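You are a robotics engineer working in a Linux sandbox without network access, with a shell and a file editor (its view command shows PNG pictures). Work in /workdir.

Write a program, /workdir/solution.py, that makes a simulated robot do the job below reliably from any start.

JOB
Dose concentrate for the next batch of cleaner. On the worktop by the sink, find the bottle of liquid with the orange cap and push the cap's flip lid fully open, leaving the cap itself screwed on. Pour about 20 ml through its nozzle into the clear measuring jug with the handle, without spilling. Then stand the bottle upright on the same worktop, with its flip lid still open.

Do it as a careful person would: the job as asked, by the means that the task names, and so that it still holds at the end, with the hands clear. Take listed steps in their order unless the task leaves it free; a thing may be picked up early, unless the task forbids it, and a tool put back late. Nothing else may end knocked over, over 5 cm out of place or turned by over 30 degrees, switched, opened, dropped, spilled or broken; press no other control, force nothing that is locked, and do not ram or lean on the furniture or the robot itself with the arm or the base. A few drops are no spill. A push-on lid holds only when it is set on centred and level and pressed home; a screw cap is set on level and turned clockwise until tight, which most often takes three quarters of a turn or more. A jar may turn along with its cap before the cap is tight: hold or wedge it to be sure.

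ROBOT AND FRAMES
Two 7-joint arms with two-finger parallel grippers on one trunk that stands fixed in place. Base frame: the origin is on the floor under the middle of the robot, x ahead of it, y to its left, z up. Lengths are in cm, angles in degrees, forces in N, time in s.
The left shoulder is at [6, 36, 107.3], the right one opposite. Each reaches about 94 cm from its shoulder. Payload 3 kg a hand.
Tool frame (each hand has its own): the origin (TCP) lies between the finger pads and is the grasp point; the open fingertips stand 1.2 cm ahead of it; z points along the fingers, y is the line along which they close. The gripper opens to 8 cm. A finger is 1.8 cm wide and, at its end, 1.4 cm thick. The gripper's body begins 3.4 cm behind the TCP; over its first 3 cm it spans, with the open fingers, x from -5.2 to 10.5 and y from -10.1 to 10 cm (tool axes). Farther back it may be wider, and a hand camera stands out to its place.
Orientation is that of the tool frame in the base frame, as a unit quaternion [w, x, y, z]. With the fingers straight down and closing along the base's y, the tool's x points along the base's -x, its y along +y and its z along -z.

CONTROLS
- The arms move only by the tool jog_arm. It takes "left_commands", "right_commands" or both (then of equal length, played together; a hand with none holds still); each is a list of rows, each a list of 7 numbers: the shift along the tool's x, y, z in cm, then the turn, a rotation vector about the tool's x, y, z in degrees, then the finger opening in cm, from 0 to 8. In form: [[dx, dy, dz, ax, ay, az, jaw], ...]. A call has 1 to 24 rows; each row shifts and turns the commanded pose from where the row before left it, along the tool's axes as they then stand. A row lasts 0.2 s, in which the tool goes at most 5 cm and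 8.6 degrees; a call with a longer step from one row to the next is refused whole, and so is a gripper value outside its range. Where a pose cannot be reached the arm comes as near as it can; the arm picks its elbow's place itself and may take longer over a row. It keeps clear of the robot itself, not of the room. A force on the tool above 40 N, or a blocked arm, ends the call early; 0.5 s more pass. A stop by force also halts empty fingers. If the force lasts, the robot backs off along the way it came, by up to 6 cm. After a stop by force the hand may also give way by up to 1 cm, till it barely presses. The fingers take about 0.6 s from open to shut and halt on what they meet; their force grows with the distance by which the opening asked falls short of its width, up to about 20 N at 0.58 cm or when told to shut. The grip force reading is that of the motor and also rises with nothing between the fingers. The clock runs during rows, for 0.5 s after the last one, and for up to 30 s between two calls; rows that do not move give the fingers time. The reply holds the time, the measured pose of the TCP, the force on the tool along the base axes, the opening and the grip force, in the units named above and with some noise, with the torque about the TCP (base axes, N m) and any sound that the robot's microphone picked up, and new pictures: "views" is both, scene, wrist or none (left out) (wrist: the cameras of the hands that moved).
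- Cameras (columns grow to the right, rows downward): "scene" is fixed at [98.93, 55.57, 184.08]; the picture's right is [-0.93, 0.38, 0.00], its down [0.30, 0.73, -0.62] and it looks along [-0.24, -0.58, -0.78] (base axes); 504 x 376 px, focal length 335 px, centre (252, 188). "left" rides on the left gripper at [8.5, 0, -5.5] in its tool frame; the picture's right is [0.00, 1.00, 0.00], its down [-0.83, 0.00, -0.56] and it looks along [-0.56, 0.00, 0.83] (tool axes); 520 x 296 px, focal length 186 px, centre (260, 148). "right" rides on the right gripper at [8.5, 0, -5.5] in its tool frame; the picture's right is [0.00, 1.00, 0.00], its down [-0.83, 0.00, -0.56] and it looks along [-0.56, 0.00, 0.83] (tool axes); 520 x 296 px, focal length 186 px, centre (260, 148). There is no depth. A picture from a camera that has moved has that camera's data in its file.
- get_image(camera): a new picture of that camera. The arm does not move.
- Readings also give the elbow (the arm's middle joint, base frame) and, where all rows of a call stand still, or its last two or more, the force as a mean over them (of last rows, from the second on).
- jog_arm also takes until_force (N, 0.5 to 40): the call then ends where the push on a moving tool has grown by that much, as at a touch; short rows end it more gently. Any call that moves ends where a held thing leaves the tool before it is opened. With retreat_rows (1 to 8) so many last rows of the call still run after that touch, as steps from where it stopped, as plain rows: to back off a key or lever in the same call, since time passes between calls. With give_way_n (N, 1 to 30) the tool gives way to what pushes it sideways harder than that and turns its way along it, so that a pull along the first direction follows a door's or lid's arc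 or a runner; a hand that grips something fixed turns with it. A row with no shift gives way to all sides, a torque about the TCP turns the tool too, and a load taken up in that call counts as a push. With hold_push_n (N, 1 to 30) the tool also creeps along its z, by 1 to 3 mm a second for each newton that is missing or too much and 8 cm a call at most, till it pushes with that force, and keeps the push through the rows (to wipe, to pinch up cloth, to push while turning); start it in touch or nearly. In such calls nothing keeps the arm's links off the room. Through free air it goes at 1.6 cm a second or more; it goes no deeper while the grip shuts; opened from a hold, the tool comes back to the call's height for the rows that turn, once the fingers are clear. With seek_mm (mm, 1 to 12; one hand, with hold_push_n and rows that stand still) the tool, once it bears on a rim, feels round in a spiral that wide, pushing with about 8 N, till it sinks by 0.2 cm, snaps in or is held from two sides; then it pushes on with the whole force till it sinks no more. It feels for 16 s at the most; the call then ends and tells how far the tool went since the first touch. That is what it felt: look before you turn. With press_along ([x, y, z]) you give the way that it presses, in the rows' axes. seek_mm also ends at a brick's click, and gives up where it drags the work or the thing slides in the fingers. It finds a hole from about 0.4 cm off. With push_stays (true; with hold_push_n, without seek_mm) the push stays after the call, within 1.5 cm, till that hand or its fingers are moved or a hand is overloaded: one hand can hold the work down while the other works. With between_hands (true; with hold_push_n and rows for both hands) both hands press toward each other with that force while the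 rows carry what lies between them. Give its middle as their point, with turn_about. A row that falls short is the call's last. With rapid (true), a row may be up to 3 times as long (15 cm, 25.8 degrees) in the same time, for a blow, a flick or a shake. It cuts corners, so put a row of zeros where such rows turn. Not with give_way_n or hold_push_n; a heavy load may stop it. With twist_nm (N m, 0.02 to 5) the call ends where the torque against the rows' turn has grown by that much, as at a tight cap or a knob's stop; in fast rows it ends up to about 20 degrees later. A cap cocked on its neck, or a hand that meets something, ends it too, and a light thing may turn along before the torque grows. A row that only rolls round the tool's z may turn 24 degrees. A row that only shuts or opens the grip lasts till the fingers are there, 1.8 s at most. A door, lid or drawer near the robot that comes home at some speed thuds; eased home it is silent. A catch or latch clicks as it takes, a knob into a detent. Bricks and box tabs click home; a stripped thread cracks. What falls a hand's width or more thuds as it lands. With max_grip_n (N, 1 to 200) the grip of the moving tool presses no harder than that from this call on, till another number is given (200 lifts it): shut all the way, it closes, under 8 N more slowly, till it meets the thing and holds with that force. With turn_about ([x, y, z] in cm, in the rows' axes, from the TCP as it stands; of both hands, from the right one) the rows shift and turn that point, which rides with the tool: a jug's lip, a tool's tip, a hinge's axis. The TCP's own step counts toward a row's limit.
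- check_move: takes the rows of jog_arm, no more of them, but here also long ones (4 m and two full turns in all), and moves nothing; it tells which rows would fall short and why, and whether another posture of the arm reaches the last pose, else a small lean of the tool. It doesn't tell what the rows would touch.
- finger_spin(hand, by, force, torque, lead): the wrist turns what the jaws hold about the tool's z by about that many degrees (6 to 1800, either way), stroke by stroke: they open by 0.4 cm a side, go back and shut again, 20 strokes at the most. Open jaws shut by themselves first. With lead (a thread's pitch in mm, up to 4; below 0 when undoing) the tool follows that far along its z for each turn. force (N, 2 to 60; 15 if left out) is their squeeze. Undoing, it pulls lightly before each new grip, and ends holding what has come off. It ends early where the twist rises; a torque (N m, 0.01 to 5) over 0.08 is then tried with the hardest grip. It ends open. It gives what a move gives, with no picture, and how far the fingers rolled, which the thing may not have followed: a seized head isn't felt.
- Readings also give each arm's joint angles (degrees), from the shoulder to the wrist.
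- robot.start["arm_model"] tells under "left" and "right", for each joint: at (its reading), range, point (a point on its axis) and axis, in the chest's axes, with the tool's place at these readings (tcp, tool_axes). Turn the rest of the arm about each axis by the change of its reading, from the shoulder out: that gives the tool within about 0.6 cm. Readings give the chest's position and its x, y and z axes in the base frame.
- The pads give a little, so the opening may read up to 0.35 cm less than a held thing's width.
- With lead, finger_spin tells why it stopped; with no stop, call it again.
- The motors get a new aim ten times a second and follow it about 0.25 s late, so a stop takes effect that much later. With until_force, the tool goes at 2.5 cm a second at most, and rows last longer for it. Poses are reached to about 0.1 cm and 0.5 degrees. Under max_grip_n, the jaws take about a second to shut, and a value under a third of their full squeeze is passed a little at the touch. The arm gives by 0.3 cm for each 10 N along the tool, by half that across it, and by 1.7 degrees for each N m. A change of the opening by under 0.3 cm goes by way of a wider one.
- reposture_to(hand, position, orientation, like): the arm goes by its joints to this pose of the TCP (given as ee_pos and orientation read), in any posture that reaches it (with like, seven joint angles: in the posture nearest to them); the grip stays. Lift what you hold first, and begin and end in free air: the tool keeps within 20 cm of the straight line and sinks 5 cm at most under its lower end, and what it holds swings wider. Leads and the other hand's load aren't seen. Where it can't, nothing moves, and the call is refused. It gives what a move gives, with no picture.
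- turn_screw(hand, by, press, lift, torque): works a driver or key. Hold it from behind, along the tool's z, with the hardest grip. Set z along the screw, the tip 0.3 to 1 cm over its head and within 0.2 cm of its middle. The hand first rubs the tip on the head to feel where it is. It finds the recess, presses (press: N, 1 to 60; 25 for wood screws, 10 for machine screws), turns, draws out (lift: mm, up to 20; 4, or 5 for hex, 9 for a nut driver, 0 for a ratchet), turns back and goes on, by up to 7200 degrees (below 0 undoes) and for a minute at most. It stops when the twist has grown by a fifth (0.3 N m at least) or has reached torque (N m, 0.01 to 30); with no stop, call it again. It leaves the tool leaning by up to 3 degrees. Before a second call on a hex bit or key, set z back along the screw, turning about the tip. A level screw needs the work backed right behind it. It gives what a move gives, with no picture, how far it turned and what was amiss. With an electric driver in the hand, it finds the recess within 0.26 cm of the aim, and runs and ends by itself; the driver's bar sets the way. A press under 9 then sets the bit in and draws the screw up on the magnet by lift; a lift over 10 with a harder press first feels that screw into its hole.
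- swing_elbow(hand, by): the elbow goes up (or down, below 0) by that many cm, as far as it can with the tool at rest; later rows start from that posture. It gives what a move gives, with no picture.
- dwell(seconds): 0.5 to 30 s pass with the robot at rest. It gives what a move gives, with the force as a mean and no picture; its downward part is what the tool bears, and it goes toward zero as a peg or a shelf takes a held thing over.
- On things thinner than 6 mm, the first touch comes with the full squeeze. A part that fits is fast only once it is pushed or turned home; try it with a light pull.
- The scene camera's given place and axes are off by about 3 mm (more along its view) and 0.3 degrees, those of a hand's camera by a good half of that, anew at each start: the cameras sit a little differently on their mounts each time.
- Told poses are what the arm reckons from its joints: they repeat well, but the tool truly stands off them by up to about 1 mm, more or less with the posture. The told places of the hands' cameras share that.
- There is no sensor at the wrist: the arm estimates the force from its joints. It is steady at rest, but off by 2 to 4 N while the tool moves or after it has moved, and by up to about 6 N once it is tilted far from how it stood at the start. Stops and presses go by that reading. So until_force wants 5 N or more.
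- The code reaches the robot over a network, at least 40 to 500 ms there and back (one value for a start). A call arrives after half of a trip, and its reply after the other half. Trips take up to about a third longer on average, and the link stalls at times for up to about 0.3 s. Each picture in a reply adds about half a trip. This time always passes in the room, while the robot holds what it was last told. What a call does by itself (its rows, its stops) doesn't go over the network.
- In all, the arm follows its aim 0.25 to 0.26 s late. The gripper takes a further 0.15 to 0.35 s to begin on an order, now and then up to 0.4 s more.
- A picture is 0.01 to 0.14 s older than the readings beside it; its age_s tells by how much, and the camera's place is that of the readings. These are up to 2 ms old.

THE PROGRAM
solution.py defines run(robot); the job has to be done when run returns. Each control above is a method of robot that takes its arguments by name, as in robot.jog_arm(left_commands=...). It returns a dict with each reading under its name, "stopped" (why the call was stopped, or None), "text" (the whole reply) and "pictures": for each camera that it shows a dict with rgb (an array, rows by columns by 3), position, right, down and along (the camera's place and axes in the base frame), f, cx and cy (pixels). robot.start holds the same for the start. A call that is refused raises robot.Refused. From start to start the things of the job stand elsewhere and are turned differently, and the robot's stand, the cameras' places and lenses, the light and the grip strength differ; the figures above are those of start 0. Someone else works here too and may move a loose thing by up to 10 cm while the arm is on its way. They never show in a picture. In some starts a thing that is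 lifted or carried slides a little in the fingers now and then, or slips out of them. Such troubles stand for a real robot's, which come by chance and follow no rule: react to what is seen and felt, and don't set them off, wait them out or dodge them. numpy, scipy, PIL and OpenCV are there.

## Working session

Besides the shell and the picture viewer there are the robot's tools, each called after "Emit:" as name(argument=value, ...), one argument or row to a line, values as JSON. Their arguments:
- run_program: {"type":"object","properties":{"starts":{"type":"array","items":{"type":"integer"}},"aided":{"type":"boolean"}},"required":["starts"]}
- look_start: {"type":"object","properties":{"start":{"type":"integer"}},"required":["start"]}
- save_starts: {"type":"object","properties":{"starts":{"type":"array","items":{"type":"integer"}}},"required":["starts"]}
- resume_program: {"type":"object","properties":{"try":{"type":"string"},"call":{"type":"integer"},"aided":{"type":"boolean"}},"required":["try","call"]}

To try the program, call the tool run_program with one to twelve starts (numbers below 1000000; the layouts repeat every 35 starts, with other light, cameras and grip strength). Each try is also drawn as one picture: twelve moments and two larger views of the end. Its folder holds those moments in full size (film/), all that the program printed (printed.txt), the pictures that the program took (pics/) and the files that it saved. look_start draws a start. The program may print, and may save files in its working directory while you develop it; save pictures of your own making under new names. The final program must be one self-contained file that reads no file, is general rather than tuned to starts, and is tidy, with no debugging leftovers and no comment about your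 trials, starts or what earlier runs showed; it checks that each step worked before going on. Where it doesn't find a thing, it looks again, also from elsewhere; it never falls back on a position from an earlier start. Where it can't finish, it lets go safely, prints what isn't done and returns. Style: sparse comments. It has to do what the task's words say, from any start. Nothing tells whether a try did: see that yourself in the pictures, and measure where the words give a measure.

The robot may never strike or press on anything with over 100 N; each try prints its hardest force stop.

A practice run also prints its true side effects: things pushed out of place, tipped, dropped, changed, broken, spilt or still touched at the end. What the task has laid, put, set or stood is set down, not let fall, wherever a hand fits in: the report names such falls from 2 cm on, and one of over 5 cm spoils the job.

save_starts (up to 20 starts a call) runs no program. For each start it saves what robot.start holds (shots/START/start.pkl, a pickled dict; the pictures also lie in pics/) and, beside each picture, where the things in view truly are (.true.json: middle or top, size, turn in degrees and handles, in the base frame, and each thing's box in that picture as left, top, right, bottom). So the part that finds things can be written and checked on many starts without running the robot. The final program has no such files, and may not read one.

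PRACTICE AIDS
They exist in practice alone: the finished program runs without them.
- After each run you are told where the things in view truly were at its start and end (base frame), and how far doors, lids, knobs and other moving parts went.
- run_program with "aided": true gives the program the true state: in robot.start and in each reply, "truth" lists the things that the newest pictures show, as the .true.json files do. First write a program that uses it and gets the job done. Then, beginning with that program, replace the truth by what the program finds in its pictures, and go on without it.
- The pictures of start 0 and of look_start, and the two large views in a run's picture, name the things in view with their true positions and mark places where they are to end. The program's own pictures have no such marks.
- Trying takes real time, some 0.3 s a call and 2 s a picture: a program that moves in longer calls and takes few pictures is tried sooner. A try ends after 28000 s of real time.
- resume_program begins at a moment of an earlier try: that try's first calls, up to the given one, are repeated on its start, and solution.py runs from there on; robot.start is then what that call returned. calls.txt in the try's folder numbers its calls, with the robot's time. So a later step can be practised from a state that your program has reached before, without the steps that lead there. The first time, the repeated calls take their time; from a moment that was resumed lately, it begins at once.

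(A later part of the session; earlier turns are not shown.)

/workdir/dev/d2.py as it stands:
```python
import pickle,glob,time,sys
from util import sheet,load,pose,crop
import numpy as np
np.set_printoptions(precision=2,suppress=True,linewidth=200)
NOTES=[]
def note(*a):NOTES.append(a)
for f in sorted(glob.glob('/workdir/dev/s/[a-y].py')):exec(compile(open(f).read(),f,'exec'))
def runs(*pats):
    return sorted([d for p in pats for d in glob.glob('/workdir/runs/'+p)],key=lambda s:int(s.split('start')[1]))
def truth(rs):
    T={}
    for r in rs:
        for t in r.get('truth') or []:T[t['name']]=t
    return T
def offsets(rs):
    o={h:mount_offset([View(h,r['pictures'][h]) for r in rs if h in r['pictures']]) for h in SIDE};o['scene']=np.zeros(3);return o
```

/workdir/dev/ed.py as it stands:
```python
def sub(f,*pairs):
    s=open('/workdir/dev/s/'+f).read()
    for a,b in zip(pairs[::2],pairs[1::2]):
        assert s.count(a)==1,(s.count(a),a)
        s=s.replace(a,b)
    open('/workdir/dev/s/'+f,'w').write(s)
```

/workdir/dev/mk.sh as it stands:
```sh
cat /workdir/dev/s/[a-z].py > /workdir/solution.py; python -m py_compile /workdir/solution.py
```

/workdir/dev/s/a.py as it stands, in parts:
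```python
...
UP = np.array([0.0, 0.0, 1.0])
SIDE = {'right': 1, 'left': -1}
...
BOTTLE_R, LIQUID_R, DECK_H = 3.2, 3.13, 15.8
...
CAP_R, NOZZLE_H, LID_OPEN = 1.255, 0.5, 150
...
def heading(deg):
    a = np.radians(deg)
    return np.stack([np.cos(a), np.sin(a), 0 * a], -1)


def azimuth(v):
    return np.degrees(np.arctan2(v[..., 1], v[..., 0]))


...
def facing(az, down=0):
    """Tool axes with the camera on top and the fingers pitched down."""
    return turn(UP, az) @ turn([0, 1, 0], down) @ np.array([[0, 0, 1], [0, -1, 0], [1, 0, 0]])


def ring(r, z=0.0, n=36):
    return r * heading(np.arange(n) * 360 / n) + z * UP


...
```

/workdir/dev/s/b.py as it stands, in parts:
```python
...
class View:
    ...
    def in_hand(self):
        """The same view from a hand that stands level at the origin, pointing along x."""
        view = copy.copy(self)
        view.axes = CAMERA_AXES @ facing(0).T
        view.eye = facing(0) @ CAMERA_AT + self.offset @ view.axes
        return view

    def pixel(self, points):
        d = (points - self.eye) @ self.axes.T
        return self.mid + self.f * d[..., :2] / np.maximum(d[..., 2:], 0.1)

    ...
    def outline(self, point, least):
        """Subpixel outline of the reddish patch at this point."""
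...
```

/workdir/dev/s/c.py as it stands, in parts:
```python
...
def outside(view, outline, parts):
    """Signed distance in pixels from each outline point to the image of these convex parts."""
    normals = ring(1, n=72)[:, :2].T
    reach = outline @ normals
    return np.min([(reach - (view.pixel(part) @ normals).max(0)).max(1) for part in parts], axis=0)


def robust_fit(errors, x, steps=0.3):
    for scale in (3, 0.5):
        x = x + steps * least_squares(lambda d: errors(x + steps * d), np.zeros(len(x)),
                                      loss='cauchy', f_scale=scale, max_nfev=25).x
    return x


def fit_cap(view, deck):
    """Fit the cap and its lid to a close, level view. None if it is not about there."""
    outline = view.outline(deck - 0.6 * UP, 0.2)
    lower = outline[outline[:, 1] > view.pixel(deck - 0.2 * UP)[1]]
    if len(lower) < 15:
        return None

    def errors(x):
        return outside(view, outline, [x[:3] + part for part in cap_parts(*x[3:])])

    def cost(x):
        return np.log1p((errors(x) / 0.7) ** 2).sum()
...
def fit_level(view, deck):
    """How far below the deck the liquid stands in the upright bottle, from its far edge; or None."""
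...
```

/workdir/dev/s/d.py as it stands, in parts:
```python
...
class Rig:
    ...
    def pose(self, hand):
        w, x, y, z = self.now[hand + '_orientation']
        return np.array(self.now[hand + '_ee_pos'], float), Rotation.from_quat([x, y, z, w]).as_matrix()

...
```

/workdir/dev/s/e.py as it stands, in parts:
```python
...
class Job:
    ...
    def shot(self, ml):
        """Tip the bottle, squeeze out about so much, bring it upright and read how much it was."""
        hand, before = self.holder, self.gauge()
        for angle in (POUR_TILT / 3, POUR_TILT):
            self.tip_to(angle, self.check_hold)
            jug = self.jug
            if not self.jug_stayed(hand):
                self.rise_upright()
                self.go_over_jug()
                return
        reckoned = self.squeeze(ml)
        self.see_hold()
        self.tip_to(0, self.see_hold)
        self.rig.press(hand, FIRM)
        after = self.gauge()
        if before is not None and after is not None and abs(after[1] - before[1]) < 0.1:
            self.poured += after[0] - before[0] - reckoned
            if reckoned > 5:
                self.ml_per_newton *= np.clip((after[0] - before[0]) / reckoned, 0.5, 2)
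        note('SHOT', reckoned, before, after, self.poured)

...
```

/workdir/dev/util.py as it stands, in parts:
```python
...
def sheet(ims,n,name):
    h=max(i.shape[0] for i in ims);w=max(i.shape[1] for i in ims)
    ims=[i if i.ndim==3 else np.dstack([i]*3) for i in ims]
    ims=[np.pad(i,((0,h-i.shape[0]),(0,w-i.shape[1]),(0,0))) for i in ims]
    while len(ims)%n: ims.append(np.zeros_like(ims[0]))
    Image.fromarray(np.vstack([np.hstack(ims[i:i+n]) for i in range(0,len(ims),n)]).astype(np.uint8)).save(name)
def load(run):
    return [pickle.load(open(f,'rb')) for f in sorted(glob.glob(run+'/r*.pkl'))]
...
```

```bash
cd /workdir/dev && python - <<'E'
from ed import sub
sub('e.py',"            jug = self.jug\n","")
E
sh mk.sh; cat > lg.sh <<'E'
for d in "$@"; do for f in /workdir/runs/$d/log.txt; do echo "== $f"; grep -E "^(TROUBLE|SHOT|squeeze|eased|aim|take|spot|carry|touch|   #|bottle|handle)|T (measuring|steel)" $f | cut -c1-170; echo there $(grep ^there $f | cut -d' ' -f2); echo vessel $(grep ^vessel $f | awk '{print $(NF-1) "/" $NF}'); done; done
E
```

```text
(no output)
```

Emit:
run_program(
  starts=[5,0,1,2],
  aided=true,
)

```text
start 5: the program ran to its end; ended at 885 s after 450 calls; force stops 0; side effects: none; picture: runs/017_start5/film.png
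truly, at the start (base frame, cm): flip lid of the concentrate bottle middle [75.6, -16.1, 107.3], turned to -0.0 degrees (shut 0.0, open 150.0); concentrate bottle middle [75.6, -16.1, 98.8], turned 163.0 degrees; measuring jug middle [78.4, -0.3, 98.2], turned 10.0 degrees; right sink unit worktop top [85.8, -14.2, 91.0], turned -90.0 degrees; orange cap middle [75.6, -16.1, 106.3], turned 163.0 degrees; black spray head middle [86.6, -68.0, 117.3], turned -90.0 degrees
truly, at the end (base frame, cm): flip lid of the concentrate bottle middle [64.3, -8.8, 107.0], turned to 150.0 degrees (shut 0.0, open 150.0); concentrate bottle middle [63.1, -6.4, 98.8], turned -153.0 degrees; measuring jug middle [78.4, -0.3, 98.2], turned 10.0 degrees; right sink unit worktop top [85.8, -14.2, 91.0], turned -90.0 degrees; orange cap middle [63.1, -6.4, 106.3], turned -153.0 degrees; batch pad middle [72.0, -31.0, 91.4], turned -90.0 degrees; stirring paddle middle [88.3, -17.0, 100.1], turned 0.0 degrees; steel pot middle [88.3, -15.0, 96.5], turned 0.0 degrees
truly, parts that move: flip lid of the concentrate bottle turns from 0 (shut) to 150 (open) degrees: -0 at the start, -0 to 150 on the way, 150 at the end; flip lid of the empty stock bottle turns from 0 (shut) to 150 (open) degrees: -0 at the start, -0 to -0 on the way, -0 at the end; top right sink unit drawer slides from 0 (shut) to 475 (open) mm: 0 at the start, 0 to 0 on the way, 0 at the end
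Trouble: the bottle has slid too far in the fingers.
Trouble: stopped in row 7 (right hand): the held thing left the tool; the commanded pose is now the measured one.
Trouble: the bottle has slid too far in the fingers.
Trouble: the bottle has slid too far in the fingers.
Trouble: the bottle has slid too far in the fingers.
Not done: 0.0 ml are poured, not about 20; the bottle was not seen standing open at the end.

start 0: the program ran to its end; ended at 298 s after 178 calls; force stops 0; side effects: none; picture: runs/017_start0/film.png
truly, at the start (base frame, cm): flip lid of the concentrate bottle middle [70.1, -14.5, 107.3], turned to -0.0 degrees (shut 0.0, open 150.0); concentrate bottle middle [70.1, -14.5, 98.8], turned 118.0 degrees; measuring jug middle [88.2, 0.6, 98.2], turned -166.0 degrees; right sink unit worktop top [85.8, -9.2, 91.0], turned -90.0 degrees; orange cap middle [70.1, -14.5, 106.3], turned 118.0 degrees; black spray head middle [86.6, -63.0, 117.3], turned -90.0 degrees; black-topped spray bottle middle [86.6, -63.0, 114.4], turned -90.0 degrees; batch pad middle [72.0, -26.0, 91.4], turned -90.0 degrees
truly, at the end (base frame, cm): flip lid of the concentrate bottle middle [63.9, -1.7, 107.0], turned to 150.0 degrees (shut 0.0, open 150.0); concentrate bottle middle [62.5, 0.5, 98.8], turned -146.0 degrees; measuring jug middle [88.2, 0.6, 98.2], turned -166.0 degrees; right sink unit worktop top [85.8, -9.2, 91.0], turned -90.0 degrees; orange cap middle [62.5, 0.5, 106.3], turned -146.0 degrees; batch pad middle [72.0, -26.0, 91.4], turned -90.0 degrees; stirring paddle middle [91.0, -17.3, 100.1], turned 0.0 degrees
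truly, parts that move: flip lid of the concentrate bottle turns from 0 (shut) to 150 (open) degrees: -0 at the start, -0 to 150 on the way, 150 at the end; flip lid of the empty stock bottle turns from 0 (shut) to 150 (open) degrees: -0 at the start, -0 to -0 on the way, -0 at the end
Done: 20.0 ml poured, and the bottle stands with its lid at 150 degrees.

start 1: the program ran to its end; ended at 752 s after 523 calls; force stops 0; side effects: none; picture: runs/017_start1/film.png
truly, at the start (base frame, cm): flip lid of the concentrate bottle middle [76.1, -14.8, 107.3], turned to -0.0 degrees (shut 0.0, open 150.0); concentrate bottle middle [76.1, -14.8, 98.8], turned -33.0 degrees; measuring jug middle [76.2, 10.5, 98.2], turned -16.0 degrees; right sink unit worktop top [90.8, -9.2, 91.0], turned -90.0 degrees; orange cap middle [76.1, -14.8, 106.3], turned -33.0 degrees; batch pad middle [77.0, -26.0, 91.4], turned -90.0 degrees
truly, at the end (base frame, cm): flip lid of the concentrate bottle middle [67.7, -2.3, 107.0], turned to 150.0 degrees (shut 0.0, open 150.0); concentrate bottle middle [66.5, 0.0, 98.8], turned -153.0 degrees; measuring jug middle [76.2, 10.5, 98.2], turned -16.0 degrees; right sink unit worktop top [90.8, -9.2, 91.0], turned -90.0 degrees; orange cap middle [66.5, 0.0, 106.3], turned -153.0 degrees; batch pad middle [77.0, -26.0, 91.4], turned -90.0 degrees
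truly, parts that move: flip lid of the concentrate bottle turns from 0 (shut) to 150 (open) degrees: -0 at the start, -0 to 150 on the way, 150 at the end; flip lid of the empty stock bottle turns from 0 (shut) to 150 (open) degrees: -0 at the start, -0 to -0 on the way, -0 at the end; top right sink unit drawer slides from 0 (shut) to 475 (open) mm: 0 at the start, 0 to 0 on the way, 0 at the end; second right sink unit drawer slides from 0 (shut) to 475 (open) mm: 0 at the start, 0 to 0 on the way, 0 at the end
Trouble: the bottle has slid too far in the fingers.
Trouble: the bottle has slid too far in the fingers.
Trouble: the bottle has slid too far in the fingers.
Trouble: the bottle has slid too far in the fingers.
Trouble: the bottle has slid too far in the fingers.
Not done: 11.0 ml are poured, not about 20; the bottle was not seen standing open at the end.

start 2: the program ran to its end; ended at 893 s after 611 calls; force stops 0; side effects: none; picture: runs/017_start2/film.png
truly, at the start (base frame, cm): flip lid of the concentrate bottle middle [86.4, -20.9, 107.3], turned to -0.0 degrees (shut 0.0, open 150.0); concentrate bottle middle [86.4, -20.9, 98.8], turned -8.0 degrees; measuring jug middle [86.8, 12.3, 98.2], turned -31.0 degrees; right sink unit worktop top [95.8, -14.2, 91.0], turned -90.0 degrees
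truly, at the end (base frame, cm): flip lid of the concentrate bottle middle [74.0, 1.7, 107.0], turned to 150.0 degrees (shut 0.0, open 150.0); concentrate bottle middle [74.3, -0.9, 98.8], turned 6.0 degrees; measuring jug middle [86.8, 12.3, 98.2], turned -31.0 degrees; right sink unit worktop top [95.8, -14.2, 91.0], turned -90.0 degrees; orange cap middle [74.3, -0.9, 106.3], turned 6.0 degrees; batch pad middle [82.0, -31.0, 91.4], turned -90.0 degrees
truly, parts that move: flip lid of the concentrate bottle turns from 0 (shut) to 150 (open) degrees: -0 at the start, -0 to 150 on the way, 150 at the end; flip lid of the empty stock bottle turns from 0 (shut) to 150 (open) degrees: -0 at the start, -0 to -0 on the way, -0 at the end; top right sink unit drawer slides from 0 (shut) to 475 (open) mm: 0 at the start, 0 to 0 on the way, 0 at the end; second right sink unit drawer slides from 0 (shut) to 475 (open) mm: 0 at the start, 0 to 0 on the way, 0 at the end; tap spout turns from 0 (shut) to 60 (open) degrees: 0 at the start, 0 to 0 on the way, 0 at the end; tap lever turns from 0 (shut) to 40 (open) degrees: 0 at the start, 0 to 0 on the way, 0 at the end
Trouble: the bottle has slid too far in the fingers.
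Trouble: the bottle has slid too far in the fingers.
Trouble: the bottle has slid too far in the fingers.
Trouble: the bottle has slid too far in the fingers.
Trouble: the bottle has slid too far in the fingers.
Not done: 0.0 ml are poured, not about 20; the bottle was not seen standing open at the end.
```

```bash
cd /workdir/dev; for s in 5 1 2 0; do echo == $s; grep -E "^(TROUBLE|SHOT|squeeze|eased|aim|   #|cap \[ +-?[0-3]\.)" ../runs/017_start$s/log.txt | cut -c1-110 | uniq | head -48; done
```

```text
== 5
cap [ -0.     0.02   7.89 519.24   0.41] 1.35 0.21 False
cap [ -0.05   0.02   7.92 318.31  -0.79] 13.91 0.24 False
cap [ -0.06   0.02   7.92 323.28  -1.01] 5.47 0.25 False
cap [  0.11   0.03   7.86  48.65 150.06] 1120.41 0.22 False
cap [  0.11   0.03   7.85  48.76 149.84] 1128.36 0.17 False
aim 40 90 [np.float64(118.3), np.float64(119.3), np.float64(120.8), np.float64(119.7), np.float64(118.1), np.f
cap [  0.11   0.04   7.86  49.33 149.91] 1131.98 0.21 False
cap [  0.11   0.03   7.86  49.18 149.62] 1133.55 0.24 False
cap [  0.22   0.01   7.79  44.2  149.56] 990.83 0.98 False
cap [ -2.61   0.32   6.56 105.6  116.86] 321.26 8.28 True
TROUBLE the bottle has slid too far in the fingers
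cap [  0.22   0.02   7.81  44.66 149.87] 1005.68 0.29 False
cap [  0.22   0.03   7.82  44.74 150.26] 1024.29 0.22 False
cap [  0.21   0.03   7.82  44.79 150.44] 1023.93 0.32 False
cap [  0.22   0.03   7.82  44.64 150.27] 1003.6 0.24 False
cap [  0.22   0.03   7.82  44.59 150.35] 1011.6 0.24 False
cap [  0.13   0.04   7.9   51.84 150.14] 1062.87 0.24 False
   # stopped in row 7 (right hand): the held thing left the tool; the commanded pose is now the measured one
TROUBLE stopped in row 7 (right hand): the held thing left the tool; the commanded pose is now the measured on
cap [  0.06   0.03   5.82  51.81 149.92] 1155.87 0.44 True
cap [  0.04   0.03   5.83  50.96 149.47] 1163.66 0.38 True
aim 40 90 [np.float64(120.3), np.float64(121.3), np.float64(122.5), np.float64(121.1), np.float64(119.1), np.f
cap [  0.07   0.04   5.81  52.05 150.15] 1220.24 0.29 True
cap [  0.07   0.02   5.79  52.29 150.18] 1252.71 0.86 True
cap [ -2.2    0.26   5.22 104.19 140.79] 508.5 7.62 True
TROUBLE the bottle has slid too far in the fingers
cap [  0.06   0.04   5.81  51.89 150.16] 1224.22 0.32 True
cap [ -0.01   0.05   5.76  48.3  149.74] 1182.37 0.31 True
cap [ -0.02   0.04   5.76  48.31 149.52] 1176.83 0.28 True
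cap [ -0.01   0.04   5.74  48.69 149.63] 1180.62 0.27 True
cap [  0.11   0.07   7.87  63.81 150.39] 1188.55 0.3 False
cap [  0.11   0.07   7.87  63.84 150.38] 1208.14 0.27 False
cap [  0.15   0.07   7.87  63.84 150.18] 1141.69 0.31 False
cap [  0.12   0.01   7.86  39.06 150.68] 902.08 0.25 False
cap [  0.12   0.02   7.85  39.19 150.55] 892.38 0.24 False
aim 40 90 [np.float64(118.3), np.float64(119.1), np.float64(120.8), np.float64(119.7), np.float64(118.0), np.f
cap [  0.12   0.02   7.86  39.57 150.48] 918.58 0.23 False
cap [  0.12   0.01   7.86  39.74 150.15] 887.06 0.38 False
cap [  0.11   0.     7.83  39.19 149.73] 921.83 0.89 False
cap [ -1.67  -0.37   8.1  116.01 154.02] 632.43 10.61 False
TROUBLE the bottle has slid too far in the fingers
cap [  0.12   0.01   7.85 399.74 150.16] 892.8 0.36 False
cap [  0.11   0.02   7.85  39.64 150.44] 941.35 0.22 False
cap [  0.11   0.02   7.85  39.74 150.53] 928.26 0.26 False
cap [  0.17   0.01   7.8   43.83 150.49] 1077.28 0.21 False
cap [  0.17   0.01   7.8   43.63 150.55] 1056.75 0.24 False
cap [  0.18   0.02   6.07  44.4  149.88] 1116.83 0.2 True
cap [  0.1    0.07   4.54  43.76 148.55] 1012.7 0.76 False
== 1
cap [  0.15   0.04   7.81 520.4   -2.67] 7.36 0.2 False
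cap [  0.13   0.03   7.82 520.01  -2.31] 7.81 0.22 False
cap [  0.14   0.03   7.81 160.52  -1.96] 9.04 0.19 False
cap [  0.07  -0.03   7.76  53.88 150.61] 1097.65 0.25 False
cap [  0.06  -0.03   7.72  51.45 150.64] 1033.44 0.27 False
aim 40 90 [np.float64(118.4), np.float64(118.2), np.float64(116.0), np.float64(111.5), np.float64(110.7), np.f
cap [  0.06  -0.02   7.72  51.99 150.64] 1102.07 0.28 False
cap [  0.07  -0.04   7.73  51.5  150.34] 1127.53 0.35 False
cap [  0.06  -0.04   7.7   51.27 149.9 ] 1140.06 1.01 False
cap [ -2.52   0.25   6.31 103.29 110.22] 225.87 9.27 True
cap [  0.06  -0.04   7.7   51.27 149.9 ] 1140.06 1.01 False
cap [ -2.52   0.25   6.17 169.62 131.72] 393.27 7.07 False
cap [ -1.88   0.71   5.6  145.34  75.01] 398.86 6.42 False
TROUBLE the bottle has slid too far in the fingers
cap [  0.07  -0.03   7.72  51.58 150.39] 1126.18 0.34 False
cap [  0.06  -0.02   7.72  52.   150.67] 1108.23 0.29 False
cap [  0.06  -0.02   7.72  52.15 150.67] 1116.46 0.33 False
cap [  0.06  -0.03   7.72  51.98 150.58] 1137.89 0.23 False
cap [  0.07  -0.03   7.72  51.86 150.57] 1127.61 0.25 False
cap [  0.1    0.02   7.76  50.77 149.81] 1021.33 0.24 False
cap [  0.1    0.02   7.76  50.56 149.85] 930.02 0.21 False
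aim 40 90 [np.float64(118.4), np.float64(118.2), np.float64(116.0), np.float64(111.5), np.float64(110.7), np.f
cap [  0.1    0.03   7.76  51.11 149.78] 1002.65 0.28 False
cap [  0.1    0.01   7.76  50.7  149.53] 993.19 0.32 False
cap [  0.1    0.01   7.74  50.35 149.07] 989.55 1.18 False
cap [ -2.52   0.3    6.23 172.23 129.74] 494.45 6.08 False
cap [ -2.52   0.3    6.23 172.22 129.76] 494.96 6.09 False
TROUBLE the bottle has slid too far in the fingers
cap [  0.1    0.01   7.76  50.71 149.51] 990.77 0.34 False
cap [  0.1    0.03   7.76  51.06 149.81] 1013.0 0.28 False
cap [  0.1    0.03   7.76  51.25 149.83] 1027.03 0.28 False
cap [  0.01   0.01   7.75  49.12 149.95] 1062.27 0.2 False
cap [  0.     0.01   7.76  49.11 150.01] 1064.09 0.24 False
cap [  0.11   0.01   7.85  50.88 150.07] 842.77 0.26 False
cap [  0.12   0.01   7.85  50.66 150.08] 728.92 0.26 False
aim 40 90 [np.float64(118.4), np.float64(118.2), np.float64(116.0), np.float64(111.6), np.float64(110.6), np.f
cap [  0.12   0.02   7.86  51.17 150.09] 822.18 0.36 False
cap [  0.28  -0.01   7.84  44.58 149.13] 546.75 0.37 False
cap [  0.28  -0.02   7.82  44.3  148.88] 590.15 3.81 False
cap [ -2.47   0.25   6.38 172.79 137.62] 426.38 5.61 False
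cap [  0.28  -0.02   7.82  44.3  148.88] 590.15 3.81 False
cap [ -2.47   0.25   6.38 172.79 137.61] 426.26 5.61 False
cap [ -1.73   0.71   5.67 146.21  74.83] 433.0 7.05 False
TROUBLE the bottle has slid too far in the fingers
cap [  0.27  -0.02   7.84  44.57 149.43] 558.32 0.4 False
cap [  0.26  -0.01   7.84  44.64 149.94] 564.22 0.34 False
cap [  0.26  -0.01   7.84  44.75 149.9 ] 555.21 0.38 False
cap [  0.26  -0.01   7.84  44.75 149.85] 569.79 0.32 False
== 2
cap [  0.13  -0.04   7.88 211.3    0.35] 27.55 0.22 False
cap [ 0.13 -0.04  7.88 85.79  0.77] 6.34 0.24 False
cap [ 0.11 -0.04  7.89 94.58  0.4 ] 4.01 0.24 False
   # stopped in row 13 (left hand): the force on the tool changed by as much as was asked; the commanded pose 
   # heard: click
cap [  0.13  -0.04   7.83 309.84 149.49] 1092.98 0.19 False
cap [  0.19  -0.01   7.78 313.18 149.52] 1033.58 0.21 False
aim 40 90 [np.float64(118.5), np.float64(118.3), np.float64(116.2), np.float64(111.7), np.float64(110.7), np.f
cap [  0.19  -0.01   7.78 313.16 149.55] 1031.02 0.25 False
cap [  0.2    0.01   7.78 313.37 149.25] 1019.04 0.22 False
cap [  0.19   0.01   7.77 313.66 149.1 ] 1008.2 0.87 False
cap [ -2.53  -0.29   6.46 265.21  94.09] 293.17 9.42 True
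cap [  0.19   0.01   7.77 313.66 149.1 ] 1008.2 0.87 False
cap [ -2.54  -0.29   6.47 256.62 114.09] 275.41 8.84 True
cap [ -2.54  -0.29   6.48 256.28 115.17] 267.01 8.8 True
TROUBLE the bottle has slid too far in the fingers
cap [  0.31   0.02   7.77 315.74 149.46] 794.91 0.19 False
cap [  0.29   0.     7.78 315.52 149.81] 819.85 0.22 False
cap [  0.29  -0.     7.79 315.48 149.89] 816.34 0.21 False
cap [  0.29   0.     7.78 315.63 149.91] 810.49 0.23 False
cap [  0.29  -0.     7.79 315.56 149.91] 814.86 0.22 False
cap [  0.19  -0.02   7.95 314.55 149.65] 744.7 0.19 False
cap [  0.19  -0.02   7.95 314.44 149.63] 761.34 0.22 False
aim 40 90 [np.float64(118.0), np.float64(117.9), np.float64(115.8), np.float64(111.4), np.float64(110.2), np.f
cap [  0.24  -0.     7.96 315.53 149.86] 671.19 0.26 False
cap [  0.25   0.02   7.95 315.86 149.53] 646.85 0.22 False
cap [  0.23   0.01   7.94 315.98 149.34] 666.22 0.85 False
cap [ -2.53  -0.24   6.64 259.57 100.43] 45.56 7.9 True
cap [  0.23   0.01   7.94 315.98 149.34] 666.22 0.85 False
cap [ -2.53  -0.25   6.54 208.86 112.34] 105.55 9.17 False
cap [ -2.54  -0.25   6.51 190.16 132.57] 351.23 6.39 False
TROUBLE the bottle has slid too far in the fingers
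cap [  0.24   0.02   7.94 315.79 149.56] 651.3 0.24 False
cap [  0.23  -0.     7.95 315.48 149.91] 684.82 0.25 False
cap [  0.23  -0.     7.96 315.42 149.96] 685.33 0.22 False
cap [  0.23   0.     7.95 315.55 149.98] 674.04 0.21 False
cap [  0.23  -0.     7.95 315.53 149.99] 680.85 0.23 False
cap [  0.28   0.01   7.95 316.52 150.15] 611.63 0.2 False
cap [  0.39   0.01   7.49 315.49 149.22] 894.14 0.25 False
aim 40 90 [np.float64(118.7), np.float64(118.5), np.float64(116.3), np.float64(111.5), np.float64(110.7), np.f
cap [  0.38   0.     7.26 315.27 149.12] 693.14 0.23 False
cap [  0.4    0.02   7.26 315.6  148.88] 684.37 0.3 False
cap [  0.39   0.03   7.24 315.88 148.51] 701.04 0.94 False
cap [  0.37   0.03   7.25 289.97 150.56] 142.07 4.29 False
cap [  0.39   0.03   7.24 315.88 148.51] 701.04 0.94 False
cap [ -2.53  -0.23   6.12 252.64 117.35] 558.43 5.64 True
TROUBLE the bottle has slid too far in the fingers
cap [  0.11   0.04   7.14 316.8  152.44] 1108.32 0.52 False
== 0
cap [  0.21   0.02   7.91 159.62  -2.6 ] 8.08 0.18 False
cap [  0.22   0.02   7.91 200.14  -1.65] 2.2 0.19 False
cap [  0.22   0.02   7.91 199.88  -1.32] 3.55 0.17 False
cap [  0.19   0.03   7.86  50.51 149.06] 681.36 0.28 False
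cap [  0.19   0.03   7.86  50.25 149.05] 545.44 0.27 False
aim 30 75 [np.float64(118.2), np.float64(121.1), np.float64(121.1), np.float64(119.8), np.float64(118.1), np.f
cap [  0.2    0.04   7.86  50.56 149.11] 646.93 0.26 False
cap [  0.2    0.03   7.86  50.6  148.82] 665.23 0.32 False
cap [  0.19   0.03   7.85  50.29 148.75] 639.83 0.43 False
cap [  0.19   0.04   7.87  50.71 148.98] 657.12 0.3 False
squeeze 19.8 9.3 8.37 16.12 19.7
eased 10.4
cap [  0.2    0.04   7.87  50.73 149.03] 656.81 0.31 False
cap [  0.2    0.03   7.86  50.33 148.73] 627.19 1.56 False
cap [ -1.93   0.58   6.12 161.31 120.86] 436.63 7.53 False
cap [ -1.69   0.71   5.71 147.45  73.6 ] 589.75 6.39 False
cap [ -0.14   0.02   7.84  50.98 152.03] 1142.71 0.5 False
cap [ -0.03   0.01   7.85  51.07 151.69] 1058.26 0.39 False
cap [ -0.03   0.     7.85  51.   151.59] 1047.27 0.37 False
SHOT 8.37 [216.48   0.2 ] [220.41  -0.03] 8.37
cap [ -0.02   0.     7.85  51.   151.59] 1044.05 0.36 False
cap [ -0.03  -0.     7.86  50.91 151.35] 1048.45 0.39 False
cap [ -0.03  -0.     7.85  50.73 151.28] 1060.8 0.36 False
cap [ -0.03   0.     7.85  51.04 151.21] 1061.76 0.31 False
squeeze 19.8 8.9 8.01 16.12 20.0
eased 9.7
cap [ -0.    -0.     7.85  50.95 150.97] 1038.08 0.3 False
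cap [  0.    -0.     7.85  50.64 150.72] 1010.63 1.45 False
cap [ -1.78   0.69   5.92 138.8   63.53] 385.07 6.31 False
cap [ -1.78   0.69   5.92 138.8   63.52] 385.12 6.31 False
cap [  0.01  -0.01   7.86  50.77 150.97] 1003.88 0.33 False
cap [  0.01  -0.     7.86  50.91 151.2 ] 980.49 0.35 False
cap [  0.01  -0.     7.86  50.88 151.17] 980.53 0.34 False
SHOT 8.01 [220.52  -0.02] [232.16   0.01] 20.0
cap [  0.     0.     7.87  51.04 151.21] 1012.26 0.34 False
cap [  0.01  -0.     7.86  50.95 151.24] 1008.34 0.32 False
cap [  0.01  -0.     7.86  50.86 151.13] 1001.83 0.34 False
```

```bash
cd /workdir/dev && cat > t13.py <<'E'
from d2 import *
for d in sys.argv[1:]:
    out=[];F={}
    for f in sorted(glob.glob(f'../runs/{d}/r*.pkl')):
        r=pickle.load(open(f,'rb'))
        for c in r['pictures']:
            if c in SIDE and abs(r[c+'_width']-6.3)<.5:
                F.setdefault(c,[]).append(r[c+'_grip_force'])
                w,x,y,z=r[c+'_orientation'];t=np.degrees(np.arccos(Rotation.from_quat([x,y,z,w]).as_matrix()[2,0]))
                if t>60:out.append((f[-7:-4],round(t)))
    print(d,out,{k:np.percentile(v,[0,10,50,100]) for k,v in F.items()})
E
python t13.py 013_start5 013_start9 017_start{0,1,2,5}; grep -E "^(TROUBLE|SHOT|squeeze|eased)" ../runs/017_start1/log.txt; grep -n -B12 -A25 "held thing left" ../runs/017_start5/log.txt | cut -c1-140 | head -70;  grep -n -B8 -A8 "click" ../runs/017_start2/log.txt | cut -c1-140
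```

```text
013_start5 [] {'right': array([21.9 , 22.14, 22.9 , 23.4 ])}
013_start9 [('114', 70), ('117', 140), ('124', 70), ('127', 140), ('134', 70), ('137', 120)] {'right': array([42.6 , 42.81, 43.15, 43.5 ]), 'left': array([42.4 , 42.42, 43.  , 43.5 ])}
017_start0 [('116', 94), ('118', 140), ('127', 140), ('129', 93), ('146', 93), ('148', 140), ('157', 140), ('159', 93)] {'right': array([ 9.5, 10. , 19.8, 20.5])}
017_start1 [('146', 93), ('229', 93), ('312', 93), ('395', 94), ('397', 140), ('405', 140), ('407', 93), ('424', 93), ('507', 93)] {'right': array([20.2, 33.2, 36.7, 37.4])}
017_start2 [('195', 93), ('295', 94), ('395', 93), ('495', 93), ('595', 93)] {'right': array([28.6, 28.7, 29.1, 29.6]), 'left': array([25.9 , 26.37, 28.7 , 29.4 ])}
017_start5 [('106', 94), ('336', 93), ('434', 93)] {'right': array([21.  , 22.22, 22.8 , 23.8 ])}
TROUBLE the bottle has slid too far in the fingers
TROUBLE the bottle has slid too far in the fingers
TROUBLE the bottle has slid too far in the fingers
squeeze 37.0 14.1 11.0 10.6 36.6
eased 22.6
SHOT 11.0 [216.22   0.12] [227.43  -0.06] 11.0
TROUBLE the bottle has slid too far in the fingers
TROUBLE the bottle has slid too far in the fingers
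219-  > 167 329.0 jog_ r [ 64.1  -7.9 100.5] q [-49  56  70 116  63  44  44] el 123 F [-1.5, -0.3, -3.0] w 6.37
220-   T orange cap [64.0, -7.7, 106.3] tab 146.0 tilt 0
221-   T orange cap [64.1, -7.7, 106.3] tab 146.0 tilt 0
222-cap [ 64.06  -7.8  106.82 145.97 150.26] 1269.75 0.36 True
223-  > 169 332.1 jog_ r [ 64.1  -7.9 100.5] q [-49  56  70 116  63  44  44] el 123 F [-0.3, -0.5, -3.1] w 7.97
224-  > 170 333.7 jog_ r [ 64.1  -7.9 100.5] q [-47  56  67 112  56  52  50] el 123 F [-0.7, -0.2, -0.6] w 7.97
225-cap [ 64.08  -7.78 106.79 145.97 150.2 ] 1256.16 0.38 True
226-  > 172 337.0 jog_ r [64.1 -7.9 98.9] q [-46  57  65 111  55  52  48] el 122 F [-2.2, -0.9, 1.3] w 7.97
227-  > 173 339.1 jog_ r [64.1 -7.9 98.8] q [-46  57  66 111  56  52  48] el 122 F [-2.1, -0.8, 1.0] w 6.29
228-  > 174 341.4 jog_ r [ 64.1  -7.9 101.3] q [-47  55  67 112  57  52  50] el 123 F [-0.8, -0.2, -2.2] w 6.29
229-   T orange cap [64.1, -7.7, 108.8] tab 146.0 tilt 0
230-cap [  0.13   0.04   7.9   51.84 150.14] 1062.87 0.24 False
231:   # stopped in row 7 (right hand): the held thing left the tool; the commanded pose is now the measured one
232-  > 176 345.2 jog_ r [ 64.   -8.  111.3] q [-53  47  76 112  59  54  58] el 128 F [-2.7, -1.1, -1.7] w 0.0
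233-   T orange cap [63.4, -7.1, 106.3] tab 113.0 tilt 0
234:TROUBLE stopped in row 7 (right hand): the held thing left the tool; the commanded pose is now the measured one
235-  > 177 346.4 jog_ l [ 57.  30. 132.] q [  10  -31   -3  132   -5   32 -175] el 139 F [0.0, -0.8, 1.7] w 7.99
236-  > 178 348.2 jog_ r [ 64.1  -8.  111.3] q [-53  47  76 112  59  54  58] el 128 F [-2.0, -1.0, -1.7] w 7.99
237-  > 179 350.5 jog_ r [ 64.4 -13.  111.3] q [-58  46  75 113  57  59  59] el 128 F [-1.1, 0.3, -1.6] w 7.99
238-  > 180 352.1 jog_ r [ 64.4 -12.9 116.9] q [-61  42  80 111  58  60  64] el 130 F [-1.8, 0.2, -1.1] w 7.99
239-  > 181 354.5 jog_ r [ 56. -22. 124.] q [-112   44  131  140   87   19   57] el 134 F [0.1, -0.2, -1.7] w 7.99
240-  > 182 355.7 jog_ r [ 56. -22. 124.] q [-112   44  131  140   87   19   58] el 134 F [0.1, -0.7, -1.0] w 7.99
241-  > 183 362.4 repo r [ 57.  -30.1 132. ] q [   8  -31   -1  131   -4   33 -176] el 139 F [1.4, -1.3, -1.5] w 7.99
242-  > 185 364.6 jog_ l [ 57.   30.  131.9] q [  10  -30   -3  131   -5   33 -175] el 139 F [-0.5, -0.5, 0.2] w 7.99
243-  > 187 368.5 jog_ r [ 73.9 -13.  125.1] q [  14    7    5   99   -6   32 -172] el 138 F [-1.9, -0.4, -4.0] w 7.99
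244-  > 189 372.0 jog_ r [ 56.1  -9.9 127.9] q [  18  -21    8  129   -3   25 -172] el 140 F [-0.7, -1.0, -2.2] w 7.99
245-  > 191 374.9 jog_ r [ 57.1 -30.  132. ] q [  10  -30   -2  131   -4   32 -176] el 139 F [1.8, -0.1, -3.6] w 7.99
246-  > 193 378.9 jog_ l [ 74.   13.2 125.2] q [  16    7    3  100   -6   31 -172] el 138 F [-0.6, -2.9, 1.1] w 7.99
247-  > 195 382.4 jog_ l [ 56.1   9.9 128.1] q [  20  -21    7  129   -4   26 -171] el 140 F [-1.8, 0.2, 0.0] w 7.99
248-  > 197 385.4 jog_ l [ 57.   29.9 132. ] q [  11  -31   -4  131   -6   32 -174] el 139 F [0.0, -3.2, 1.4] w 7.99
249-bottle [ 63.45  -6.82 106.49] 0.95
250-vessel [77.1  -0.59 90.84] 0.58 0.22
251-vessel [ 88.3  -14.99  90.84] 1.06 0.47
252-handle 9.0 0.22
253-  > 200 392.6 jog_ r [ 57. -30. 132.] q [   9  -31   -2  131   -5   32 -175] el 139 F [-0.4, -1.4, -2.7] w 7.99
254-  > 201 399.8 repo r [ 56.1 -22.  124. ] q [-106   49  128  140   82   13   59] el 132 F [-0.7, -1.8, -1.9] w 7.99
255-check every row is in reach
256-take 66.93 5.16
257-  > 203 402.1 jog_ r [ 60.7 -13.4 117.3] q [-79  46 104 130  89  24  40] el 130 F [-2.0, -2.5, -1.5] w 7.99
258-there 1.11
259-  > 205 404.5 jog_ r [ 60.6 -13.4 111.1] q [-74  50  96 132  91  26  32] el 128 F [-1.6, -1.7, -3.2] w 7.99
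135-  > 112 162.4 jog_ l [ 57.  30. 132.] q [   8  -31   -1  131   -4   32 -176] el 139 F [2.9, -0.7, 0.1] w 0.0
136-cap [ 72.61  -1.01 106.88 146.57  -0.58] 26.63 0.12 True
137-  > 114 165.8 jog_ l [ 65.6   3.6 114.6] q [  23    7    5  110    4   34 -188] el 138 F [1.2, 1.3, 2.7] w 0.0
138-  > 115 168.4 jog_ l [ 69.7   1.  106.8] q [  23   19    6  104    2   26 -186] el 135 F [0.3, -0.9, 1.9] w 0.0
139-   # stopped in row 13 (left hand): the force on the tool changed by as much as was asked; the commanded pose now lies on the row's line
140-  > 116 171.8 jog_ l [ 70.5   0.2 106.8] q [  24   21    6  102    1   28 -186] el 134 F [-1.3, 0.9, 1.2] w 0.0
141-   T orange cap [72.7, -1.1, 106.3] tab 147.0 tilt 0
142-touch 1.08 [-1.3, 0.9, 1.2]
143:   # heard: click
144-  > 117 174.4 jog_ l [ 70.6   0.4 108.1] q [  23   20    6  101    2   29 -187] el 134 F [0.7, 0.4, 0.9] w 0.0
145-  > 118 177.6 jog_ l [ 73.7  -1.7 109.4] q [  24   26    6   90    0   34 -185] el 132 F [-1.8, 2.0, 7.7] w 0.0
146-   T lid 0.3
147-   T orange cap [72.8, -1.2, 106.3] tab 147.0 tilt 1
148-  > 119 180.3 jog_ l [ 74.5  -2.2 108.4] q [  24   29    6   87   -1   35 -184] el 131 F [1.5, -0.2, 1.0] w 0.0
149-   T lid -0.0
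150-   T orange cap [72.7, -1.0, 106.3] tab 147.0 tilt 0
151-end [1.5, -0.2, 1.0] [24.3, 28.6, 5.6, 86.9, -0.8, 35.2, -184.2]/workdir/dev/t13.py:9: RuntimeWarning: invalid value encountered in arccos
  w,x,y,z=r[c+'_orientation'];t=np.degrees(np.arccos(Rotation.from_quat([x,y,z,w]).as_matrix()[2,0]))
```

```bash
cd /workdir/dev && cat > t14.py <<'E'
from d2 import *
ims=[]
for a in sys.argv[1:]:
    d,n=a.split(':')
    r=pickle.load(open(f'../runs/{d}/r{int(n):03d}.pkl','rb'))
    for c,p in r['pictures'].items():
        v=View(c,p,r['offset'][c]).in_hand();o=v.outline(np.array([.2,0,7.2]),.2)
        im=cv2.resize(p['rgb'],None,fx=1.5,fy=1.5,interpolation=cv2.INTER_CUBIC)
        for u in o:cv2.circle(im,tuple(((u+.5)*1.5).astype(int).tolist()),0,(0,255,255))
        ims.append(im)
sheet(ims,2,'/workdir/pics/v.png')
E
python t14.py 017_start0:129 017_start1:146 017_start1:312 017_start2:195 017_start5:106 017_start0:127
```

```text
(no output)
```

View /workdir/pics/v.png

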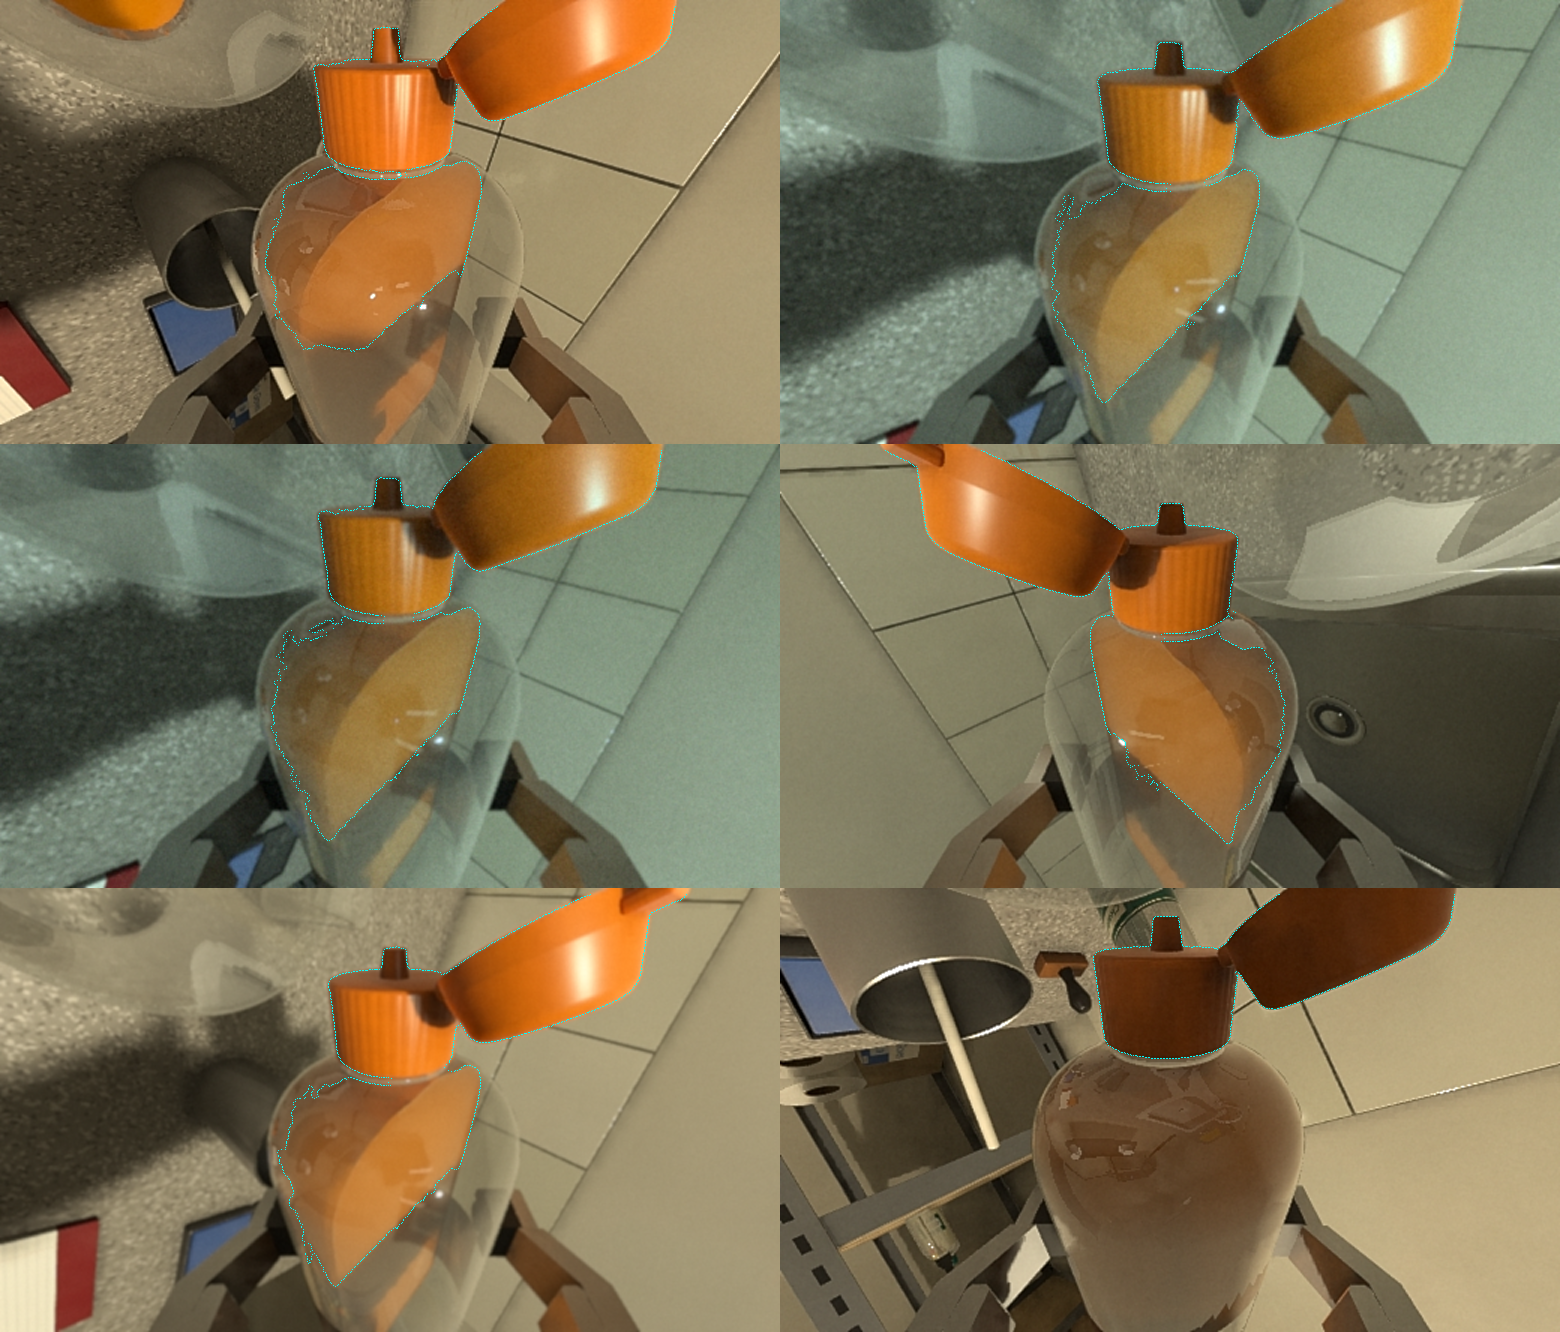

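```bash
cd /workdir/dev && python - <<'E'
from ed import sub
sub('c.py',"""    lower = outline[outline[:, 1] >""","""    outline = outline[outline[:, 1] < view.pixel(deck + ring(CAP_R, -2))[:, 1].max()]  # leaves out liquid in the neck
    lower = outline[outline[:, 1] >""")
E
cat > t15.py <<'E'
from d2 import *
import os
def level3(view, deck, span=115):
    h=fit_level(view,deck)
    if h is None:return None
    outline = view.outline(deck - 7.5 * UP, 0.1)
    c=deck-h*UP;a=azimuth(c-view.eye)
    v=view.pixel(c+LIQUID_R*heading(a+span))[1]
    o=outline[outline[:,1]<v]
    e=lambda x:outside(view,o,[x+ring(LIQUID_R,0,120)])
    x=robust_fit(e,c)
    return h,x-deck,np.median(np.abs(e(x))).round(2),(np.abs(e(x))<.6).mean().round(2)
if __name__=='__main__':
 for d in sys.argv[1:]:
  T={};C=[]
  for f in sorted(glob.glob(f'../runs/{d}/r*.pkl')):
    r=pickle.load(open(f,'rb'));T.update(truth([r]))
    for c,p in r['pictures'].items():
        if 'orange cap' not in T or c=='scene':continue
        v=View(c,p,r['offset'][c]);t=T['orange cap'];deck=np.array(t['centre'])+.5*UP
        if np.linalg.norm(v.eye-deck)>7 or t['tilt']>6 or (deck[2]<120 and (r[c+'_width']<7 or v.eye[2]-deck[2]>1.3)):continue
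        cap=fit_cap(v,deck)
        if cap:
            C.append((f,c,cap.deck))
            print(d,f[-7:-4],c[0],'z',round(deck[2]),'tilt',t['tilt'],(facing(0)@pose(r,c)[1].T@(cap.deck-pose(r,c)[0])),*level3(v,cap.deck))
  pickle.dump(C,open(f'../runs/{d}/caps.p','wb'))
E
python t15.py 015_start9 017_start{0,1,2,5} 2>&1 | cut -c1-150
```

```text
015_start9 004 l z 126 tilt 0 [ 0.26 -0.11  7.82] 7.0476854045246675 [ 0.02  0.   -7.06] 0.1 0.95
015_start9 012 l z 126 tilt 0 [ 0.26 -0.09  7.83] 7.449684882335033 [ 0.05 -0.02 -7.5 ] 0.17 0.8
015_start9 020 l z 126 tilt 0 [ 0.25 -0.11  7.84] 7.842361608781457 [ 0.07 -0.   -7.88] 0.13 0.7
015_start9 028 l z 126 tilt 0 [ 0.27 -0.08  7.83] 8.200528681139149 [ 0.05 -0.03 -8.26] 0.16 0.74
015_start9 036 l z 126 tilt 0 [ 0.27 -0.11  7.83] 8.537007110167993 [ 0.05 -0.02 -8.59] 0.15 0.72
015_start9 044 l z 126 tilt 0 [ 0.25 -0.1   7.85] 8.781871411507035 [ 0.11 -0.   -8.85] 0.11 0.74
Traceback (most recent call last):
  File "/workdir/dev/t15.py", line 25, in <module>
    print(d,f[-7:-4],c[0],'z',round(deck[2]),'tilt',t['tilt'],(facing(0)@pose(r,c)[1].T@(cap.deck-pose(r,c)[0])),*level3(v,cap.deck))
    ~~~~~^^^^^^^^^^^^^^^^^^^^^^^^^^^^^^^^^^^^^^^^^^^^^^^^^^^^^^^^^^^^^^^^^^^^^^^^^^^^^^^^^^^^^^^^^^^^^^^^^^^^^^^^^^^^^^^^^^^^^^^^^^^^
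TypeError: Value after * must be an iterable, not NoneType
```

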